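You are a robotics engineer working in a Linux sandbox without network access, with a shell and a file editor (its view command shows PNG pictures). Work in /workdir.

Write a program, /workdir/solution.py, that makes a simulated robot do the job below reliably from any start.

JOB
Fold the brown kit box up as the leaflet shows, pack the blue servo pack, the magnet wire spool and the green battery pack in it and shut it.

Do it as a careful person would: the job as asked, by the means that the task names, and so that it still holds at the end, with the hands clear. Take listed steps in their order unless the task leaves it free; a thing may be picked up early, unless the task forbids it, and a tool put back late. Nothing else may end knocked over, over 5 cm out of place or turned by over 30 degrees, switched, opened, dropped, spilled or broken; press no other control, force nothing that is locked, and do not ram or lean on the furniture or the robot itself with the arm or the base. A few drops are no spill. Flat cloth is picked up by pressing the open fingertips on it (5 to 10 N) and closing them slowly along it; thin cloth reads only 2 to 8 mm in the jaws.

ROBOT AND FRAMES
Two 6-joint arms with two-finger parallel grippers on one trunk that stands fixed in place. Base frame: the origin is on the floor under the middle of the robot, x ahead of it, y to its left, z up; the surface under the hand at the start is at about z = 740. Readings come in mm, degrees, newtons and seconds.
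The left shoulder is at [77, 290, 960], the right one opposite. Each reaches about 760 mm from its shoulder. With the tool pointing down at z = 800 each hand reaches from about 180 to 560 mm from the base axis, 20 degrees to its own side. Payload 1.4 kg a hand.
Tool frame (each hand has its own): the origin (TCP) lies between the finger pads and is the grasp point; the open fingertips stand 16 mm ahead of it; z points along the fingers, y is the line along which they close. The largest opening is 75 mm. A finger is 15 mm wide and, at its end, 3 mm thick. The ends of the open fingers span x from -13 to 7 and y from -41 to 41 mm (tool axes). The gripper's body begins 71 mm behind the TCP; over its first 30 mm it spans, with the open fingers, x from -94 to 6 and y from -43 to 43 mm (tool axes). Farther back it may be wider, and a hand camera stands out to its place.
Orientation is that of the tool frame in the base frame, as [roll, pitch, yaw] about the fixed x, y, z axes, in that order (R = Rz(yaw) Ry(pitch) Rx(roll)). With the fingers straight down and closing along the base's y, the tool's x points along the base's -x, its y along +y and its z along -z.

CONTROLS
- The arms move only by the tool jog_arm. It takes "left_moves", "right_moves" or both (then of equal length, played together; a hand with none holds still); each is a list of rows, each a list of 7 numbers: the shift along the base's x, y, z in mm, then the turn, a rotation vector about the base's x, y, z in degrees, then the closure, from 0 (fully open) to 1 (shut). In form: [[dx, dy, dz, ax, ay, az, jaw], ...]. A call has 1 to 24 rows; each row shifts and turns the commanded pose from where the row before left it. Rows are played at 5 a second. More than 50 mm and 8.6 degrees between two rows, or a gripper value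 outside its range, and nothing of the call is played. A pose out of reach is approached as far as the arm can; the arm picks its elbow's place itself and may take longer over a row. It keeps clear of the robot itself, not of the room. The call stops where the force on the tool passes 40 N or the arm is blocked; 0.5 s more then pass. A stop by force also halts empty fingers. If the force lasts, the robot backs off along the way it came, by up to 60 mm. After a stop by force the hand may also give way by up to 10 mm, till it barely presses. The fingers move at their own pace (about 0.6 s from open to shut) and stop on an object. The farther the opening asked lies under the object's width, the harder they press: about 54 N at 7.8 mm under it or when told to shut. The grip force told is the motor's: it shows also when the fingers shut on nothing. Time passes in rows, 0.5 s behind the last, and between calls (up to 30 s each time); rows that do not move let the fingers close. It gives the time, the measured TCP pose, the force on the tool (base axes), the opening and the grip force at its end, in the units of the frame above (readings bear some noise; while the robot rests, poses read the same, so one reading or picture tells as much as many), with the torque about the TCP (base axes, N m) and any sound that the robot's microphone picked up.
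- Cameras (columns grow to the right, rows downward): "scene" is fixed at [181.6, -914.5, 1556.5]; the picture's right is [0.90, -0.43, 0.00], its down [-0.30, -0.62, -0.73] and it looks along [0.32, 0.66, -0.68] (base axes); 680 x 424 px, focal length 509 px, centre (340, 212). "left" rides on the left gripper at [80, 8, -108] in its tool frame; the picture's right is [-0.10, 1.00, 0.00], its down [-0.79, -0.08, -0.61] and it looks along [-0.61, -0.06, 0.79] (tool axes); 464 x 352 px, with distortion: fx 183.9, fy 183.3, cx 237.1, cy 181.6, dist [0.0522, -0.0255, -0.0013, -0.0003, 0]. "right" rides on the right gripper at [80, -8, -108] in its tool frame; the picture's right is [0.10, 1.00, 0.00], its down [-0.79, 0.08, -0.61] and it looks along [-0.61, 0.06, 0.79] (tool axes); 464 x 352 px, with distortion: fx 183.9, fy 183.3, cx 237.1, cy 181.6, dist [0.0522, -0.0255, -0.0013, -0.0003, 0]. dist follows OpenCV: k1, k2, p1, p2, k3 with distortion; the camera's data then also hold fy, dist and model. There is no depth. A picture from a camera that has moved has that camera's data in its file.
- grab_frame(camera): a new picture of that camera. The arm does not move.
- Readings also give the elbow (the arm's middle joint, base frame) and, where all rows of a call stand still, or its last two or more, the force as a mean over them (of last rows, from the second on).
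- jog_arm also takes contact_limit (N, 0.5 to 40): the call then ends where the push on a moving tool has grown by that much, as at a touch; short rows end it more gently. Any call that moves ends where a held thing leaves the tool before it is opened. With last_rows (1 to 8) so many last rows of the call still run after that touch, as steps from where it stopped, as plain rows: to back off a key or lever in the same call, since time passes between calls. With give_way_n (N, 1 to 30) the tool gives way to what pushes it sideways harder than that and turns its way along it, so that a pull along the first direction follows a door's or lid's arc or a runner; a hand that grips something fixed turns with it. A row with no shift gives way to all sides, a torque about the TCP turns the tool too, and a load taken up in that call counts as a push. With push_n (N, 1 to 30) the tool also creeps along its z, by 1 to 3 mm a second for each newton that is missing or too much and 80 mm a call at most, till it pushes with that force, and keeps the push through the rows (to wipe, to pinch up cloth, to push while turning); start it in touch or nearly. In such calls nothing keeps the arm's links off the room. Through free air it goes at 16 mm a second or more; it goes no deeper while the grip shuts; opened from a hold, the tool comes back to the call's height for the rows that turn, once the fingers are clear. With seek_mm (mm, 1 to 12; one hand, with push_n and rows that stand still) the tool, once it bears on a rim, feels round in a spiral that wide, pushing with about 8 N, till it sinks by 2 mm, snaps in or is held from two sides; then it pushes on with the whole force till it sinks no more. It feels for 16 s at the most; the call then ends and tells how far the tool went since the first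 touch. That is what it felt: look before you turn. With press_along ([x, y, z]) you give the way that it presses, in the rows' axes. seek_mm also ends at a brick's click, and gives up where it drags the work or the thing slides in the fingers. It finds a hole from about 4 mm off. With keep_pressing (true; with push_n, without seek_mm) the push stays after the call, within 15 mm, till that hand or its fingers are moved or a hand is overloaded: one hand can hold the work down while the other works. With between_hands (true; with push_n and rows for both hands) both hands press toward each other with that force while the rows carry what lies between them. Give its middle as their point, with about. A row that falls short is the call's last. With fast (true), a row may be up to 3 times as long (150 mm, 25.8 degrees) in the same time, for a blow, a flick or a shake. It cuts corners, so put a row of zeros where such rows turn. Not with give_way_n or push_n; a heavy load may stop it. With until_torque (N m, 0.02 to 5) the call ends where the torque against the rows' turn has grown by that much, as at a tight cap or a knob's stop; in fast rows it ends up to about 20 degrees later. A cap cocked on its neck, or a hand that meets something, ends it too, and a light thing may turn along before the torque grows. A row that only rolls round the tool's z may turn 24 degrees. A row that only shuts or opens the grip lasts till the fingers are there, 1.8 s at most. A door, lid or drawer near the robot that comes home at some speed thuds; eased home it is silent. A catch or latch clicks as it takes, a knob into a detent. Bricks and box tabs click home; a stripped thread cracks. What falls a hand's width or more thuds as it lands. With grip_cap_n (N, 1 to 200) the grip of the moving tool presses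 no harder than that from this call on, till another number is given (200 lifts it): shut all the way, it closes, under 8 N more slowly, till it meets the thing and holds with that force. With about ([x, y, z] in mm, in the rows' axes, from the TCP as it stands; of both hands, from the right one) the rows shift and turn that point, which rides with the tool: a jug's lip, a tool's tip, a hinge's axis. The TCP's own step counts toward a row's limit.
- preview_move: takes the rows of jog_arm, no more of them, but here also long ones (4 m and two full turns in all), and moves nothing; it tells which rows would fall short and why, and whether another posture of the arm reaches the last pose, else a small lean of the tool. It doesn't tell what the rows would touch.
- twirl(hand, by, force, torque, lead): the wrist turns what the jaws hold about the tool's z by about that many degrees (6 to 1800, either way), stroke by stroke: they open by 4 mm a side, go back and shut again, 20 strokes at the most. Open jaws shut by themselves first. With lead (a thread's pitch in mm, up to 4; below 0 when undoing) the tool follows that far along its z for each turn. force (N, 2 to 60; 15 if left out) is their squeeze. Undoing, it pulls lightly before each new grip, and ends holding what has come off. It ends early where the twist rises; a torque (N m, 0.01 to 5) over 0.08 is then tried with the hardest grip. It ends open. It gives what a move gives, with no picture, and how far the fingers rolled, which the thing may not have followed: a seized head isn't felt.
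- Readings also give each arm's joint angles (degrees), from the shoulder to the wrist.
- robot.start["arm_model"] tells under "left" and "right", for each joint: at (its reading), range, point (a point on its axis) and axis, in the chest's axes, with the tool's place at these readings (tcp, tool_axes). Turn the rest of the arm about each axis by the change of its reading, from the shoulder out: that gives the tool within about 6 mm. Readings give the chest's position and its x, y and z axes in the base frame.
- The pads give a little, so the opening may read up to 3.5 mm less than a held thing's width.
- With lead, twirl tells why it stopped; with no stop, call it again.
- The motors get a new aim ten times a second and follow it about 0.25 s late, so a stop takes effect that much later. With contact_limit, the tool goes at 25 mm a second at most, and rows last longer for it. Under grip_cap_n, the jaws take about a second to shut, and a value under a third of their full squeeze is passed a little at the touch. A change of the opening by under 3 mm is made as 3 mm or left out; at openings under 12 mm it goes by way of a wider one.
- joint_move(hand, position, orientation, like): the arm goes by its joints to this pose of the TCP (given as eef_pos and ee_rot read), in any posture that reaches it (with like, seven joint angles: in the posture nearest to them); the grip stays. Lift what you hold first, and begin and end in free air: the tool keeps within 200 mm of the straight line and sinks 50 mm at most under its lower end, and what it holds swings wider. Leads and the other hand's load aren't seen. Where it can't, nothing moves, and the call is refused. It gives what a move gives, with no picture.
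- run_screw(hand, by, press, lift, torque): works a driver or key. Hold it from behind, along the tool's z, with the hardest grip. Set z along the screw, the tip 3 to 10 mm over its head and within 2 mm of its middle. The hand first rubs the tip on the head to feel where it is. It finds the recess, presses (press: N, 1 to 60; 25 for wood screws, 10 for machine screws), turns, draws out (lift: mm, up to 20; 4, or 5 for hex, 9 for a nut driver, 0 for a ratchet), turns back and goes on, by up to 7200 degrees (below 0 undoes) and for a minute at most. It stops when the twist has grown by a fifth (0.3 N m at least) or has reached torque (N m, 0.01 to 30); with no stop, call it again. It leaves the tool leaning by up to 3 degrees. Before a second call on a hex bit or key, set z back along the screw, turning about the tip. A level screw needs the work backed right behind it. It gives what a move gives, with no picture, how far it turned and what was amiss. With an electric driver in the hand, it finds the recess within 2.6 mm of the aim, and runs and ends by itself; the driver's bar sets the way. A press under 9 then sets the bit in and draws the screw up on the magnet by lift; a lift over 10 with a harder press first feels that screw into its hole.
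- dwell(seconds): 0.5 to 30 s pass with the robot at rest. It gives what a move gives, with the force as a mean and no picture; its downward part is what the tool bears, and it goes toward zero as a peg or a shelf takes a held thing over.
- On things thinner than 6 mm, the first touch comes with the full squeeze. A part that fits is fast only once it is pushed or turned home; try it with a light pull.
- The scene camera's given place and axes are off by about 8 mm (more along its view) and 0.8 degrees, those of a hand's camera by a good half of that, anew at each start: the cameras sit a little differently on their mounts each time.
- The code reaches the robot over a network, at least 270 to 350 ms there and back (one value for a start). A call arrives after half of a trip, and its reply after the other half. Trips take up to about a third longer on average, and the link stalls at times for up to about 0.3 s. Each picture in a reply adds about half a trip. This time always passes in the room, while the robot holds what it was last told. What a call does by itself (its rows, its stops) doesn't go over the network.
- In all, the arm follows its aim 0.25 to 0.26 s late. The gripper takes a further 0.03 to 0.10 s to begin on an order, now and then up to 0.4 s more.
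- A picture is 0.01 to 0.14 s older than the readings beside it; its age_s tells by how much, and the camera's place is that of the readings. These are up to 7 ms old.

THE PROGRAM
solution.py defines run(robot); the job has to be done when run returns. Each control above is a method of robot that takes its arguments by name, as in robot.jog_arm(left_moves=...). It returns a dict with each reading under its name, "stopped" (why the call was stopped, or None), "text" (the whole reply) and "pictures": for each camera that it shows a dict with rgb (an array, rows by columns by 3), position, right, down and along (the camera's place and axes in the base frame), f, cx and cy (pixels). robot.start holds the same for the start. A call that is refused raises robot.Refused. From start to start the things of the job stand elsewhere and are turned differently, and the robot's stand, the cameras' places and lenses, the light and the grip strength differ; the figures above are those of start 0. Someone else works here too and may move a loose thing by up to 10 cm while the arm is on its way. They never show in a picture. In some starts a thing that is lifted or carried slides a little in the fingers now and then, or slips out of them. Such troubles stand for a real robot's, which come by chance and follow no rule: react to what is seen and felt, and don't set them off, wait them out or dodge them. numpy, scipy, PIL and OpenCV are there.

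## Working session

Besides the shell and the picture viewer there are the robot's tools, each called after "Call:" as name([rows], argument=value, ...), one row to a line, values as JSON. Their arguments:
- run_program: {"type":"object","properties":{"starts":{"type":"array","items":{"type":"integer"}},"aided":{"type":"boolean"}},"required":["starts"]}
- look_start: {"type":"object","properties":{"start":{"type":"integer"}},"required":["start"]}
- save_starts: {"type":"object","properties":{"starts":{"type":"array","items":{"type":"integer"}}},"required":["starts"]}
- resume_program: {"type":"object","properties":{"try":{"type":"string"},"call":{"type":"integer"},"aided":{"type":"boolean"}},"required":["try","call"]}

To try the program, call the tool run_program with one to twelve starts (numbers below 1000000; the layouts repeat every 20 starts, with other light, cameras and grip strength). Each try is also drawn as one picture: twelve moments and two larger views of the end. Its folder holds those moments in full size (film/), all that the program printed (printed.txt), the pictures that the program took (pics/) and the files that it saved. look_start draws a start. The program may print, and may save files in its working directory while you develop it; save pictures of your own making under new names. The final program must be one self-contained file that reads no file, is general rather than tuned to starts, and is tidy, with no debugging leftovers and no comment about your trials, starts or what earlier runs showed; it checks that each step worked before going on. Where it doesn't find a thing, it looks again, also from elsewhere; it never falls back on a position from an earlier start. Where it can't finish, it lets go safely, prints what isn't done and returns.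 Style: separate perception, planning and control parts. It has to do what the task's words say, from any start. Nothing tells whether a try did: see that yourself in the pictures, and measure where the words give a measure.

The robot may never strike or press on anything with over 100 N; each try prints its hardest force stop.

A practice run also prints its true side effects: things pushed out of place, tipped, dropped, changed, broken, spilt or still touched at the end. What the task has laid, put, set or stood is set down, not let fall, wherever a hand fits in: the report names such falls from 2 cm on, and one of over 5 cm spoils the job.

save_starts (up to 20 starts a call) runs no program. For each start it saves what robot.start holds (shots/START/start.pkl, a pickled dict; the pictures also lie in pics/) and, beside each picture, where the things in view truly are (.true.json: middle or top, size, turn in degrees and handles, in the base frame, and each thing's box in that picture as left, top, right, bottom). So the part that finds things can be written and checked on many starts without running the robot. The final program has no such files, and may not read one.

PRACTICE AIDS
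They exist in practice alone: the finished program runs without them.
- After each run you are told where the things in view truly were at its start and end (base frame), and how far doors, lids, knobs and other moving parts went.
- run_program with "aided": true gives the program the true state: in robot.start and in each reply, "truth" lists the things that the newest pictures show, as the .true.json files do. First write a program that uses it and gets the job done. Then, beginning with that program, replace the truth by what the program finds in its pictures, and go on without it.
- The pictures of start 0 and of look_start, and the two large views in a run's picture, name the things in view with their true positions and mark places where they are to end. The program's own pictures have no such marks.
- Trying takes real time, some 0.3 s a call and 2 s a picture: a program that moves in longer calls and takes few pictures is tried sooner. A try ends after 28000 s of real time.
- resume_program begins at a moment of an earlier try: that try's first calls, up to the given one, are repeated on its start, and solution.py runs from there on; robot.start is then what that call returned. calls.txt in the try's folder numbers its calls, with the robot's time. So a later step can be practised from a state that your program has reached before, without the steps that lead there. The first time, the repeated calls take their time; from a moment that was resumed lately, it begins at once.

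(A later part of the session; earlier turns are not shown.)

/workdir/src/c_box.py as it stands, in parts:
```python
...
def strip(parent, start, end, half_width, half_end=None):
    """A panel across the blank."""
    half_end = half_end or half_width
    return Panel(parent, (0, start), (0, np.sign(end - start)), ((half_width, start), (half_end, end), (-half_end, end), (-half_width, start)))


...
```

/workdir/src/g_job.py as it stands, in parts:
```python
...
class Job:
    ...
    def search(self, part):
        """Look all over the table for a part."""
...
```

Call:
run_program(starts=[12,15,17,18,3,6], aided=true)

```text
start 12: the program ran to its end; ended at 600 s after 265 calls; force stops 0; side effects: none; picture: runs/063_start12/film.png
truly, at the start (base frame, mm): brown kit box middle [298.0, 78.0, 741.0], turned -145.0 degrees; blue servo pack middle [551.0, 172.0, 752.0], turned 88.0 degrees; brown kit box inside top [299.0, 77.0, 743.0], turned -145.0 degrees; magnet wire spool middle [535.0, 24.0, 751.0], turned -67.0 degrees; green battery pack middle [553.0, -116.0, 751.0], turned 123.0 degrees; brown kit box right back ear middle [266.0, -65.0, 741.0], turned to 0.0 degrees (shut 90.0, open 0.0); brown kit box right lid wing middle [330.0, -139.0, 741.0], turned to 0.0 degrees (shut 90.0, open 0.0); brown kit box right side middle [209.0, 16.0, 741.0], turned to -0.0 degrees (shut 90.0, open 0.0); brown kit box back wall middle [355.0, -3.0, 741.0], turned to -0.0 degrees (shut 90.0, open 0.0); brown kit box lid middle [409.0, -80.0, 741.0], turned to 0.0 degrees (shut 90.0, open 0.0); brown kit box front wall middle [241.0, 160.0, 741.0], turned to -0.0 degrees (shut 90.0, open 0.0); brown kit box wall top middle [225.0,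 183.0, 741.0], turned to -0.0 degrees (shut 90.0, open 0.0); brown kit box left front ear middle [329.0, 223.0, 741.0], turned to -0.0 degrees (shut 90.0, open 0.0); brown kit box inner wall middle [209.0, 205.0, 741.0], turned to 0.0 degrees (shut 90.0, open 0.0); brown kit box left side middle [387.0, 140.0, 741.0], turned to -0.0 degrees (shut 90.0, open 0.0); brown kit box right front ear middle [151.0, 99.0, 741.0], turned to -0.0 degrees (shut 90.0, open 0.0)
truly, at the end (base frame, mm): brown kit box middle [378.0, 112.0, 742.0], turned 165.0 degrees; blue servo pack middle [551.0, 172.0, 752.0], turned 88.0 degrees; brown kit box inside top [378.0, 110.0, 743.0], turned 165.0 degrees; magnet wire spool middle [535.0, 24.0, 751.0], turned -67.0 degrees; green battery pack middle [554.0, -119.0, 751.0], turned 128.0 degrees; brown kit box left lid wing middle [404.0, -98.0, 760.0], turned to 93.8 degrees (shut 90.0, open 0.0); brown kit box lid middle [329.0, -75.0, 741.0], turned to 0.0 degrees (shut 90.0, open 0.0); brown kit box lid flap middle [308.0, -154.0, 757.0], turned to 50.1 degrees (shut 90.0, open 0.0); brown kit box left back ear middle [441.0, -6.0, 766.0], turned to -10.1 degrees (shut 90.0, open 0.0); brown kit box back wall middle [353.0, 16.0, 742.0], turned to -0.0 degrees (shut 90.0, open 0.0); red t-shirt middle [295.0, 402.0, 775.0], its own corners (two of the hem, then the upper outer ends) [[249.0, 396.0, 743.0], [290.0, 389.0, 741.0], [341.0, 330.0, 741.0], [275.0, 504.0, 741.0]], the middle of its top edge [348.0, 416.0, 747.0], 20% lying open; brown kit box right lid wing middle [254.0, -58.0, 760.0], turned to 97.9 degrees (shut 90.0, open 0.0); brown kit box right front ear middle [316.0, 232.0, 766.0], turned to -9.1 degrees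 (shut 90.0, open 0.0); brown kit box right back ear middle [266.0, 40.0, 766.0], turned to -9.2 degrees (shut 90.0, open 0.0); brown kit box left side middle [461.0, 90.0, 766.0], turned to 85.7 degrees (shut 90.0, open 0.0); brown kit box inner wall middle [417.0, 262.0, 742.0], turned to -0.0 degrees (shut 90.0, open 0.0)
truly, parts that move: brown kit box right back ear turns from 90 (shut) to 0 (open) degrees: 0 at the start, -27.2 to 0.1 on the way, -9.2 at the end; brown kit box right lid wing turns from 90 (shut) to 0 (open) degrees: 0 at the start, 0 to 172 on the way, 97.9 at the end; brown kit box right side turns from 90 (shut) to 0 (open) degrees: -0 at the start, -0 to 148 on the way, 86.6 at the end; brown kit box back wall turns from 90 (shut) to 0 (open) degrees: -0 at the start, -0.2 to 0.1 on the way, -0 at the end; brown kit box lid turns from 90 (shut) to 0 (open) degrees: 0 at the start, -0.1 to 0.1 on the way, 0 at the end; brown kit box front wall turns from 90 (shut) to 0 (open) degrees: -0 at the start, -0 to 0.3 on the way, 0.2 at the end; brown kit box wall top turns from 90 (shut) to 0 (open) degrees: -0 at the start, -0 to -0 on the way, -0 at the end; brown kit box left front ear turns from 90 (shut) to 0 (open) degrees: -0 at the start, -28.1 to -0 on the way, -9.9 at the end

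start 15: the program ran to its end; ended at 565 s after 244 calls; force stops 1, the hardest at 40 N; side effects: none; picture: runs/063_start15/film.png
truly, at the start (base frame, mm): brown kit box middle [370.0, 62.0, 741.0], turned -179.0 degrees; blue servo pack middle [599.0, 108.0, 752.0], turned 80.0 degrees; brown kit box inside top [370.0, 60.0, 743.0], turned -179.0 degrees; magnet wire spool middle [598.0, -19.0, 751.0], turned 16.0 degrees; green battery pack middle [564.0, -115.0, 751.0], turned -117.0 degrees; brown kit box right lid wing middle [276.0, -137.0, 741.0], turned to 0.0 degrees (shut 90.0, open 0.0); brown kit box right front ear middle [259.0, 160.0, 741.0], turned to -0.0 degrees (shut 90.0, open 0.0); brown kit box front wall middle [368.0, 161.0, 741.0], turned to -0.0 degrees (shut 90.0, open 0.0); brown kit box lid middle [374.0, -132.0, 741.0], turned to 0.0 degrees (shut 90.0, open 0.0); brown kit box wall top middle [367.0, 189.0, 741.0], turned to -0.0 degrees (shut 90.0, open 0.0); brown kit box right side middle [261.0, 59.0, 741.0], turned to -0.0 degrees (shut 90.0, open 0.0); brown kit box right back ear middle [264.0, -39.0, 741.0], turned to 0.0 degrees (shut 90.0, open 0.0); brown kit box inner wall middle [367.0, 216.0, 741.0], turned to 0.0 degrees (shut 90.0, open 0.0); brown kit box back wall middle [372.0, -38.0, 741.0], turned to -0.0 degrees (shut 90.0, open 0.0); brown kit box lid flap middle [376.0, -221.0, 741.0], turned to 0.0 degrees (shut 90.0, open 0.0); brown kit box left lid wing middle [472.0, -133.0, 741.0], turned to 0.0 degrees (shut 90.0, open 0.0)
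truly, at the end (base frame, mm): brown kit box middle [417.0, 113.0, 742.0], turned 152.0 degrees; blue servo pack middle [599.0, 108.0, 752.0], turned 80.0 degrees; brown kit box inside top [416.0, 112.0, 743.0], turned 152.0 degrees; magnet wire spool middle [598.0, -19.0, 751.0], turned 16.0 degrees; green battery pack middle [564.0, -115.0, 751.0], turned -117.0 degrees; brown kit box left lid wing middle [396.0, -98.0, 760.0], turned to 88.9 degrees (shut 90.0, open 0.0); brown kit box left back ear middle [451.0, -16.0, 766.0], turned to -8.1 degrees (shut 90.0, open 0.0); brown kit box lid middle [327.0, -58.0, 741.0], turned to 0.0 degrees (shut 90.0, open 0.0); red t-shirt middle [345.0, 401.0, 775.0], its own corners (two of the hem, then the upper outer ends) [[300.0, 396.0, 743.0], [340.0, 389.0, 741.0], [391.0, 329.0, 741.0], [325.0, 503.0, 741.0]], the middle of its top edge [399.0, 416.0, 747.0], 20% lying open; brown kit box lid flap middle [289.0, -130.0, 757.0], turned to 52.3 degrees (shut 90.0, open 0.0); brown kit box back wall middle [371.0, 26.0, 742.0], turned to -0.0 degrees (shut 90.0, open 0.0); brown kit box left side middle [493.0, 73.0, 766.0], turned to 84.7 degrees (shut 90.0, open 0.0); brown kit box right front ear middle [385.0, 244.0, 766.0], turned to -7.4 degrees (shut 90.0, open 0.0); brown kit box right lid wing middle [257.0, -24.0, 760.0], turned to 97.3 degrees (shut 90.0, open 0.0); brown kit box right back ear middle [292.0, 68.0, 766.0], turned to -7.6 degrees (shut 90.0, open 0.0); brown kit box right side middle [341.0, 154.0, 766.0], turned to 85.2 degrees (shut 90.0, open 0.0)
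truly, parts that move: brown kit box right lid wing turns from 90 (shut) to 0 (open) degrees: 0 at the start, 0 to 172 on the way, 97.3 at the end; brown kit box right front ear turns from 90 (shut) to 0 (open) degrees: -0 at the start, -22.4 to -0 on the way, -7.4 at the end; brown kit box front wall turns from 90 (shut) to 0 (open) degrees: -0 at the start, -0 to 0.3 on the way, 0.2 at the end; brown kit box lid turns from 90 (shut) to 0 (open) degrees: 0 at the start, -0.1 to 0.3 on the way, 0 at the end; brown kit box wall top turns from 90 (shut) to 0 (open) degrees: -0 at the start, -0.1 to -0 on the way, -0.1 at the end; brown kit box right side turns from 90 (shut) to 0 (open) degrees: -0 at the start, -0 to 146.4 on the way, 85.2 at the end; brown kit box right back ear turns from 90 (shut) to 0 (open) degrees: 0 at the start, -22.6 to 0 on the way, -7.6 at the end; brown kit box inner wall turns from 90 (shut) to 0 (open) degrees: 0 at the start, 0 to 0 on the way, -0 at the end

start 17: the program ran to its end; ended at 501 s after 225 calls; force stops 0; side effects: none; picture: runs/063_start17/film.png
truly, at the start (base frame, mm): brown kit box middle [336.0, 55.0, 741.0], turned -176.0 degrees; blue servo pack middle [580.0, 123.0, 752.0], turned 176.0 degrees; brown kit box inside top [336.0, 53.0, 743.0], turned -176.0 degrees; magnet wire spool middle [584.0, 33.0, 751.0], turned 9.0 degrees; green battery pack middle [589.0, -62.0, 751.0], turned -92.0 degrees; blue tray middle [329.0, -570.0, 757.0], turned -90.0 degrees; folded blue t-shirt middle [396.0, -350.0, 771.0], turned -89.0 degrees; folded blue t-shirt middle [399.0, -346.0, 750.0], turned -91.0 degrees; brown kit box inner wall middle [326.0, 209.0, 741.0], turned to 0.0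 degrees (shut 90.0, open 0.0); brown kit box wall top middle [328.0, 182.0, 741.0], turned to -0.0 degrees (shut 90.0, open 0.0); brown kit box front wall middle [329.0, 154.0, 741.0], turned to -0.0 degrees (shut 90.0, open 0.0); brown kit box left front ear middle [438.0, 162.0, 741.0], turned to -0.0 degrees (shut 90.0, open 0.0); red t-shirt middle [345.0, 402.0, 775.0], its own corners (two of the hem, then the upper outer ends) [[300.0, 396.0, 743.0], [340.0, 389.0, 741.0], [391.0, 329.0, 741.0], [325.0, 503.0, 741.0]], the middle of its top edge [399.0, 416.0, 747.0], 20% lying open; yellow tray middle [532.0, -570.0, 755.0], turned -90.0 degrees; brown kit box right front ear middle [221.0, 148.0, 741.0], turned to -0.0 degrees (shut 90.0, open 0.0); brown kit box left side middle [444.0, 62.0, 741.0], turned to -0.0 degrees (shut 90.0, open 0.0)
truly, at the end (base frame, mm): brown kit box middle [430.0, 138.0, 742.0], turned 152.0 degrees; blue servo pack middle [580.0, 123.0, 752.0], turned 176.0 degrees; brown kit box inside top [429.0, 136.0, 743.0], turned 152.0 degrees; magnet wire spool middle [584.0, 33.0, 751.0], turned 9.0 degrees; green battery pack middle [589.0, -62.0, 751.0], turned -92.0 degrees; brown kit box left lid wing middle [407.0, -72.0, 760.0], turned to 97.3 degrees (shut 90.0, open 0.0); brown kit box lid middle [340.0, -34.0, 741.0], turned to 0.0 degrees (shut 90.0, open 0.0); brown kit box lid flap middle [301.0, -108.0, 756.0], turned to 44.8 degrees (shut 90.0, open 0.0); brown kit box left back ear middle [464.0, 9.0, 766.0], turned to -9.2 degrees (shut 90.0, open 0.0); brown kit box back wall middle [384.0, 50.0, 742.0], turned to -0.0 degrees (shut 90.0, open 0.0); brown kit box right lid wing middle [268.0, 1.0, 760.0],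 turned to 88.7 degrees (shut 90.0, open 0.0); red t-shirt middle [346.0, 401.0, 775.0], its own corners (two of the hem, then the upper outer ends) [[300.0, 396.0, 743.0], [340.0, 389.0, 741.0], [395.0, 330.0, 741.0], [325.0, 503.0, 741.0]], the middle of its top edge [399.0, 416.0, 747.0], 20% lying open; brown kit box right back ear middle [305.0, 92.0, 766.0], turned to -6.2 degrees (shut 90.0, open 0.0); brown kit box right front ear middle [397.0, 268.0, 766.0], turned to -6.0 degrees (shut 90.0, open 0.0); brown kit box left side middle [506.0, 98.0, 766.0], turned to 86.1 degrees (shut 90.0, open 0.0); brown kit box right side middle [353.0, 178.0, 766.0], turned to 84.6 degrees (shut 90.0, open 0.0)
truly, parts that move: brown kit box inner wall turns from 90 (shut) to 0 (open) degrees: 0 at the start, 0 to 0 on the way, -0 at the end; brown kit box wall top turns from 90 (shut) to 0 (open) degrees: -0 at the start, -0 to -0 on the way, -0 at the end; brown kit box front wall turns from 90 (shut) to 0 (open) degrees: -0 at the start, -0 to 0.4 on the way, 0.1 at the end; brown kit box left front ear turns from 90 (shut) to 0 (open) degrees: -0 at the start, -28.8 to 0.1 on the way, -9 at the end; brown kit box right front ear turns from 90 (shut) to 0 (open) degrees: -0 at the start, -22 to 0.3 on the way, -6 at the end; brown kit box left side turns from 90 (shut) to 0 (open) degrees: -0 at the start, -0 to 148.9 on the way, 86.1 at the end; brown kit box lid flap turns from 90 (shut) to 0 (open) degrees: 0 at the start, 0 to 92.1 on the way, 44.8 at the end; brown kit box right lid wing turns from 90 (shut) to 0 (open) degrees: 0 at the start, 0 to 161.1 on the way, 88.7 at the end

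start 18: the program ran to its end; ended at 516 s after 227 calls; force stops 1, the hardest at 40 N; side effects: none; picture: runs/063_start18/film.png
truly, at the start (base frame, mm): brown kit box middle [295.0, -95.0, 741.0], turned -161.0 degrees; blue servo pack middle [525.0, -1.0, 752.0], turned -90.0 degrees; brown kit box inside top [296.0, -97.0, 743.0], turned -161.0 degrees; magnet wire spool middle [513.0, -101.0, 751.0], turned 90.0 degrees; green battery pack middle [550.0, -216.0, 751.0], turned 132.0 degrees; brown kit box back wall middle [328.0, -189.0, 741.0], turned to -0.0 degrees (shut 90.0, open 0.0); brown kit box lid middle [358.0, -278.0, 741.0], turned to 0.0 degrees (shut 90.0, open 0.0); brown kit box wall top middle [254.0, 25.0, 741.0], turned to -0.0 degrees (shut 90.0, open 0.0); brown kit box inner wall middle [245.0, 51.0, 741.0], turned to 0.0 degrees (shut 90.0, open 0.0); brown kit box front wall middle [263.0, -2.0, 741.0], turned to -0.0 degrees (shut 90.0, open 0.0); brown kit box right back ear middle [225.0, -224.0, 741.0], turned to 0.0 degrees (shut 90.0, open 0.0); brown kit box right lid wing middle [267.0, -313.0, 741.0], turned to 0.0 degrees (shut 90.0, open 0.0); brown kit box left front ear middle [365.0, 35.0, 741.0], turned to -0.0 degrees (shut 90.0, open 0.0); brown kit box left lid wing middle [452.0, -249.0, 741.0], turned to 0.0 degrees (shut 90.0, open 0.0); brown kit box left back ear middle [430.0, -153.0, 741.0], turned to 0.0 degrees (shut 90.0, open 0.0); brown kit box lid flap middle [388.0, -363.0, 741.0], turned to 0.0 degrees (shut 90.0, open 0.0)
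truly, at the end (base frame, mm): brown kit box middle [393.0, -40.0, 742.0], turned 167.0 degrees; blue servo pack middle [525.0, -1.0, 752.0], turned -92.0 degrees; brown kit box inside top [393.0, -42.0, 743.0], turned 167.0 degrees; magnet wire spool middle [513.0, -101.0, 751.0], turned 90.0 degrees; green battery pack middle [550.0, -216.0, 751.0], turned 132.0 degrees; brown kit box right lid wing middle [270.0, -213.0, 760.0], turned to 89.9 degrees (shut 90.0, open 0.0); brown kit box lid middle [348.0, -228.0, 741.0], turned to 0.0 degrees (shut 90.0, open 0.0); brown kit box right back ear middle [282.0, -114.0, 766.0], turned to -11.7 degrees (shut 90.0, open 0.0); brown kit box lid flap middle [329.0, -308.0, 757.0], turned to 48.7 degrees (shut 90.0, open 0.0); brown kit box back wall middle [370.0, -137.0, 742.0], turned to -0.1 degrees (shut 90.0, open 0.0); brown kit box left lid wing middle [423.0, -249.0, 760.0], turned to 96.0 degrees (shut 90.0, open 0.0); red t-shirt middle [295.0, 251.0, 775.0], its own corners (two of the hem, then the upper outer ends) [[250.0, 246.0, 743.0], [290.0, 239.0, 741.0], [341.0, 179.0, 741.0], [275.0, 353.0, 741.0]], the middle of its top edge [349.0, 266.0, 747.0], 20% lying open; brown kit box left back ear middle [458.0, -157.0, 765.0], turned to -4.9 degrees (shut 90.0, open 0.0); brown kit box right side middle [310.0, -20.0, 766.0], turned to 87.0 degrees (shut 90.0, open 0.0); brown kit box left side middle [478.0, -61.0, 766.0], turned to 81.8 degrees (shut 90.0, open 0.0); brown kit box right front ear middle [328.0, 78.0, 766.0], turned to -11.5 degrees (shut 90.0, open 0.0)
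truly, parts that move: brown kit box back wall turns from 90 (shut) to 0 (open) degrees: -0 at the start, -0.2 to 0.2 on the way, -0.1 at the end; brown kit box lid turns from 90 (shut) to 0 (open) degrees: 0 at the start, -0.1 to 0.1 on the way, 0 at the end; brown kit box wall top turns from 90 (shut) to 0 (open) degrees: -0 at the start, -0 to -0 on the way, -0 at the end; brown kit box inner wall turns from 90 (shut) to 0 (open) degrees: 0 at the start, 0 to 0 on the way, -0 at the end; brown kit box front wall turns from 90 (shut) to 0 (open) degrees: -0 at the start, -0 to 0.6 on the way, 0.2 at the end; brown kit box right back ear turns from 90 (shut) to 0 (open) degrees: 0 at the start, -31.9 to 0.3 on the way, -11.7 at the end; brown kit box right lid wing turns from 90 (shut) to 0 (open) degrees: 0 at the start, 0 to 162.4 on the way, 89.9 at the end; brown kit box left front ear turns from 90 (shut) to 0 (open) degrees: -0 at the start, -20.7 to -0 on the way, -4.5 at the end

start 3: the program ran to its end; ended at 379 s after 169 calls; force stops 0; side effects: none; picture: runs/063_start3/film.png
truly, at the start (base frame, mm): brown kit box middle [342.0, 32.0, 741.0], turned 155.0 degrees; blue servo pack middle [526.0, 123.0, 752.0], turned 157.0 degrees; brown kit box inside top [341.0, 31.0, 743.0], turned 155.0 degrees; magnet wire spool middle [520.0, -8.0, 751.0], turned -102.0 degrees; green battery pack middle [545.0, -137.0, 751.0], turned -77.0 degrees; brown kit box back wall middle [300.0, -58.0, 741.0], turned to -0.0 degrees (shut 90.0, open 0.0); brown kit box lid middle [261.0, -143.0, 741.0], turned to 0.0 degrees (shut 90.0, open 0.0); brown kit box left back ear middle [399.0, -103.0, 741.0], turned to 0.0 degrees (shut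 90.0, open 0.0); brown kit box left lid wing middle [349.0, -187.0, 741.0], turned to 0.0 degrees (shut 90.0, open 0.0); brown kit box right back ear middle [202.0, -12.0, 741.0], turned to 0.0 degrees (shut 90.0, open 0.0); brown kit box right lid wing middle [171.0, -105.0, 741.0], turned to 0.0 degrees (shut 90.0, open 0.0); brown kit box left side middle [441.0, -13.0, 741.0], turned to -0.0 degrees (shut 90.0, open 0.0); brown kit box lid flap middle [224.0, -224.0, 741.0], turned to 0.0 degrees (shut 90.0, open 0.0); brown kit box right front ear middle [286.0, 169.0, 741.0], turned to -0.0 degrees (shut 90.0, open 0.0); brown kit box right side middle [243.0, 78.0, 741.0], turned to -0.0 degrees (shut 90.0, open 0.0); brown kit box front wall middle [384.0, 123.0, 741.0], turned to -0.0 degrees (shut 90.0, open 0.0)
truly, at the end (base frame, mm): brown kit box middle [378.0, 59.0, 742.0], turned 172.0 degrees; blue servo pack middle [529.0, 131.0, 752.0], turned 145.0 degrees; brown kit box inside top [378.0, 57.0, 743.0], turned 172.0 degrees; magnet wire spool middle [520.0, -8.0, 751.0], turned -102.0 degrees; green battery pack middle [545.0, -137.0, 751.0], turned -77.0 degrees; brown kit box left lid wing middle [426.0, -147.0, 760.0], turned to 96.5 degrees (shut 90.0, open 0.0); brown kit box lid middle [350.0, -133.0, 742.0], turned to 0.0 degrees (shut 90.0, open 0.0); brown kit box lid flap middle [337.0, -216.0, 755.0], turned to 41.1 degrees (shut 90.0, open 0.0); brown kit box left back ear middle [452.0, -52.0, 765.0], turned to 0.1 degrees (shut 90.0, open 0.0); brown kit box back wall middle [363.0, -40.0, 742.0], turned to -0.0 degrees (shut 90.0, open 0.0); red t-shirt middle [295.0, 352.0, 775.0], its own corners (two of the hem, then the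 upper outer ends) [[249.0, 346.0, 743.0], [290.0, 339.0, 741.0], [341.0, 279.0, 741.0], [275.0, 453.0, 741.0]], the middle of its top edge [349.0, 366.0, 747.0], 21% lying open; brown kit box right lid wing middle [270.0, -124.0, 760.0], turned to 88.1 degrees (shut 90.0, open 0.0); brown kit box right back ear middle [268.0, -22.0, 766.0], turned to -25.8 degrees (shut 90.0, open 0.0); brown kit box left side middle [467.0, 45.0, 766.0], turned to 77.1 degrees (shut 90.0, open 0.0); brown kit box right front ear middle [296.0, 169.0, 766.0], turned to -25.8 degrees (shut 90.0, open 0.0); brown kit box inner wall middle [401.0, 211.0, 742.0], turned to -0.0 degrees (shut 90.0, open 0.0)
truly, parts that move: brown kit box back wall turns from 90 (shut) to 0 (open) degrees: -0 at the start, -0.1 to 0.2 on the way, -0 at the end; brown kit box lid turns from 90 (shut) to 0 (open) degrees: 0 at the start, -0.1 to 0.1 on the way, 0 at the end; brown kit box left back ear turns from 90 (shut) to 0 (open) degrees: 0 at the start, -11.8 to 0.5 on the way, 0.1 at the end; brown kit box left lid wing turns from 90 (shut) to 0 (open) degrees: 0 at the start, 0 to 170.8 on the way, 96.5 at the end; brown kit box right back ear turns from 90 (shut) to 0 (open) degrees: 0 at the start, -45.5 to 0 on the way, -25.8 at the end; brown kit box right lid wing turns from 90 (shut) to 0 (open) degrees: 0 at the start, 0 to 159.4 on the way, 88.1 at the end; brown kit box left side turns from 90 (shut) to 0 (open) degrees: -0 at the start, -0 to 142.2 on the way, 77.1 at the end; brown kit box lid flap turns from 90 (shut) to 0 (open) degrees: 0 at the start, 0 to 81.7 on the way, 41.1 at the end

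start 6: the program ran to its end; ended at 462 s after 201 calls; force stops 0; side effects: none; picture: runs/063_start6/film.png
truly, at the start (base frame, mm): brown kit box middle [327.0, -20.0, 741.0], turned -177.0 degrees; blue servo pack middle [599.0, 72.0, 752.0], turned -62.0 degrees; brown kit box inside top [327.0, -22.0, 743.0], turned -177.0 degrees; magnet wire spool middle [586.0, -22.0, 751.0], turned 109.0 degrees; green battery pack middle [574.0, -161.0, 751.0], turned 86.0 degrees; brown kit box lid middle [338.0, -213.0, 741.0], turned to 0.0 degrees (shut 90.0, open 0.0); brown kit box back wall middle [332.0, -119.0, 741.0], turned to -0.0 degrees (shut 90.0, open 0.0); brown kit box left lid wing middle [436.0, -211.0, 741.0], turned to 0.0 degrees (shut 90.0, open 0.0); brown kit box right lid wing middle [240.0, -221.0, 741.0], turned to 0.0 degrees (shut 90.0, open 0.0); brown kit box left back ear middle [441.0, -113.0, 741.0], turned to 0.0 degrees (shut 90.0, open 0.0); brown kit box inner wall middle [318.0, 134.0, 741.0], turned to 0.0 degrees (shut 90.0, open 0.0); brown kit box lid flap middle [342.0, -302.0, 741.0], turned to 0.0 degrees (shut 90.0, open 0.0); brown kit box wall top middle [320.0, 107.0, 741.0], turned to -0.0 degrees (shut 90.0, open 0.0); brown kit box right back ear middle [224.0, -125.0, 741.0], turned to 0.0 degrees (shut 90.0, open 0.0); brown kit box front wall middle [321.0, 79.0, 741.0], turned to -0.0 degrees (shut 90.0, open 0.0); red t-shirt middle [345.0, 301.0, 775.0], its own corners (two of the hem, then the upper outer ends) [[300.0, 296.0, 743.0], [340.0, 289.0, 741.0], [391.0, 229.0, 741.0], [325.0, 403.0, 741.0]], the middle of its top edge [399.0, 316.0, 747.0], 20% lying open
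truly, at the end (base frame, mm): brown kit box middle [419.0, 38.0, 742.0], turned 152.0 degrees; blue servo pack middle [599.0, 72.0, 752.0], turned -62.0 degrees; brown kit box inside top [418.0, 36.0, 743.0], turned 152.0 degrees; magnet wire spool middle [586.0, -22.0, 751.0], turned 109.0 degrees; green battery pack middle [574.0, -161.0, 751.0], turned 86.0 degrees; brown kit box right lid wing middle [257.0, -99.0, 760.0], turned to 90.0 degrees (shut 90.0, open 0.0); brown kit box lid middle [329.0, -133.0, 741.0], turned to 0.1 degrees (shut 90.0, open 0.0); brown kit box right back ear middle [294.0, -8.0, 766.0], turned to -7.2 degrees (shut 90.0, open 0.0); brown kit box lid flap middle [290.0, -206.0, 757.0], turned to 49.8 degrees (shut 90.0, open 0.0); brown kit box back wall middle [373.0, -50.0, 742.0], turned to -0.1 degrees (shut 90.0, open 0.0); brown kit box left lid wing middle [396.0, -172.0, 760.0], turned to 97.3 degrees (shut 90.0, open 0.0); red t-shirt middle [351.0, 302.0, 774.0], its own corners (two of the hem, then the upper outer ends) [[300.0, 296.0, 743.0], [340.0, 289.0, 741.0], [430.0, 241.0, 741.0], [325.0, 403.0, 741.0]], the middle of its top edge [398.0, 317.0, 745.0], 21% lying open; brown kit box left back ear middle [454.0, -92.0, 766.0], turned to -11.2 degrees (shut 90.0, open 0.0); brown kit box right side middle [343.0, 78.0, 766.0], turned to 84.6 degrees (shut 90.0, open 0.0); brown kit box right front ear middle [386.0, 168.0, 766.0], turned to -7.0 degrees (shut 90.0, open 0.0); brown kit box left side middle [495.0, -3.0, 766.0], turned to 85.4 degrees (shut 90.0, open 0.0)
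truly, parts that move: brown kit box lid turns from 90 (shut) to 0 (open) degrees: 0 at the start, -0.1 to 0.2 on the way, 0.1 at the end; brown kit box back wall turns from 90 (shut) to 0 (open) degrees: -0 at the start, -0.3 to 0.1 on the way, -0.1 at the end; brown kit box left lid wing turns from 90 (shut) to 0 (open) degrees: 0 at the start, 0 to 172 on the way, 97.3 at the end; brown kit box right lid wing turns from 90 (shut) to 0 (open) degrees: 0 at the start, 0 to 162.7 on the way, 90 at the end; brown kit box left back ear turns from 90 (shut) to 0 (open) degrees: 0 at the start, -30.2 to 0 on the way, -11.2 at the end; brown kit box inner wall turns from 90 (shut) to 0 (open) degrees: 0 at the start, 0 to 0 on the way, 0 at the end; brown kit box lid flap turns from 90 (shut) to 0 (open) degrees: 0 at the start, 0 to 102.2 on the way, 49.8 at the end; brown kit box wall top turns from 90 (shut) to 0 (open) degrees: -0 at the start, -0 to -0 on the way, 0 at the end
```

```bash
cd /workdir; cat > dev/pv.py <<'EOF'
"""per crease: sequence of variant and truth rest angle"""
import sys,re,glob
for d in sorted(glob.glob('/workdir/runs/%03d_start*'%int(sys.argv[1]))):
    print('==',d.split('start')[1]); cur=None; line=''; last=''
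    for l in open(d+'/out.txt'):
        s=l.split(' ',1)[1].strip() if ' ' in l else l
        if s.startswith('VAR'): var=' '.join(s.split()[1:3])
        if s.startswith('PINCH_UP'):
            p=' '.join(s.split()[1:3]) if 'flap' not in s else 'flap'; k={'far side':'fs','near side':'ns','flap':'flap','far wing':'fwg','near wing':'nwg'}[p]
            line+=last; last=''
            if p!=cur: print(line); line='%s %s:'%(l.split('/')[0],k); cur=p
            line+=' (%s)'%globals().get('var','')
        elif s.startswith('see') and cur:
            m=re.search(r'\b%s (-?\d+)/(-?\d+)'%k,s)
            if m: last='%s/%s'%(m[1],m[2])
        elif s.startswith(('STOP','TOW','ABORT','CRASH')): line+=last+' ['+s[:(3 if s[0]=='T' else 60)]+']'; last=''
    print(line+last)
EOF
python dev/pv.py 63 | grep -v '^$'
```

```text
== 12
25 fs: (7.5 8)10/10 (7.5 12)32/32 (7.5 8)54/54 (7.5 12)79/80 (4 8)85/86 [TOW]91/86
72 ns: (4 12)19/20 (7.5 8)39/39 (4 12)79/78 (4 8)83/84 (4 12)74/73 (4 8)87/87
125 flap: (4 12)12/13 (7.5 8)35/37 (7.5 12)48/50
150 nwg: (7.5 12)-2/1 (7.5 12)3/7 (7.5 8)28/28 (7.5 12)57/58 (7.5 12)65/64 (4 12)105/98
209 fwg: (4 8)4/3 (4 8)11/6 [TOW] (4 8)28/27 (7.5 8)52/52 (4 12)97/94
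== 15
25 ns: (7.5 12)-0/2 (4 12)15/16 (7.5 8)35/35 (4 8)78/79 (7.5 8)84/84 (4 8)86/86
79 fs: (7.5 12)11/11 [TOW] (4 12)29/28 (4 8)39/39 (4 12)75/75 (7.5 12)84/83 (7.5 8)97/85
140 flap: (7.5 12)22/23 (7.5 8)33/35 (4 12)50/53 [TOW]
171 nwg: (7.5 8)10/9 (4 8)30/31 (4 8)61/62 (4 8)103/98
208 fwg: (7.5 12)6/5 (7.5 8)28/27 (7.5 12)54/55 (7.5 12) [STOP ('stopped in row 21 (right hand): the force on the tool]93/89
== 17
25 fs: (7.5 8)8/6 (4 8)11/9 (7.5 12)26/25 (7.5 12)44/43 (4 8)76/77 (7.5 8)84/84 (4 8)88/87 [TOW]90/87
88 ns: (7.5 12)11/10 (4 8)23/24 (7.5 12)39/39 (4 8)76/77 (7.5 8)84/83 (7.5 12)86/86
142 flap: (7.5 12)15/17 (4 12)42/45 [TOW]
167 nwg: (7.5 12)21/19 (7.5 8)40/41 (7.5 12)88/89
193 fwg: (4 12)16/14 (4 12)34/34 (4 8)50/51 (4 8)102/97
== 18
25 fs: (7.5 8)5/8 (7.5 8)25/24 (7.5 12)41/39 [TOW]45/45 (4 8)77/77 (4 8)84/83
71 ns: (7.5 12)8/9 (4 8)13/14 (7.5 8)26/29 (4 12)36/39 (4 12)75/77 (4 12)83/85 (7.5 8)85/88 [TOW]99/88
139 flap: (4 8)18/20 (7.5 8)37/39 (7.5 12)47/49
162 fwg: (4 12)13/13 (4 8)34/33 (4 12)52/53 (7.5 8)99/96
204 nwg: (4 12) [STOP ('stopped in row 13 (right hand): the force on the tool]19/17 (4 12)37/36 (4 12)89/90
== 3
24 ns: (7.5 12)23/24 (4 8)37/40 (7.5 8)75/77 (7.5 8)83/86 (7.5 8)112/89
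67 fs: (7.5 12)20/18 (7.5 8)42/39 (4 8)92/78 [TOW]94/78
101 flap: (4 8)19/20 (4 8)39/41
117 nwg: (7.5 12)16/13 (4 12)39/39 (7.5 8)88/88
144 fwg: (7.5 12)24/23 (7.5 8)47/46 (4 8)100/96
== 6
25 fs: (4 8)10/8 (7.5 12)31/29 (4 8)41/39 (7.5 12)76/76 (4 8)83/83 (7.5 12)87/86 [TOW]91/86
80 ns: (7.5 12)11/10 (4 8)30/31 (7.5 12)51/52 (7.5 8)80/80 (4 8)85/85
125 flap: (7.5 12)22/24 (7.5 12)34/36 (7.5 12)48/50 [TOW]
156 fwg: (7.5 12)26/26 (4 8)59/60 (7.5 8)99/97
179 nwg: (7.5 12)17/16 (4 8)39/41 (4 8)90/90
```

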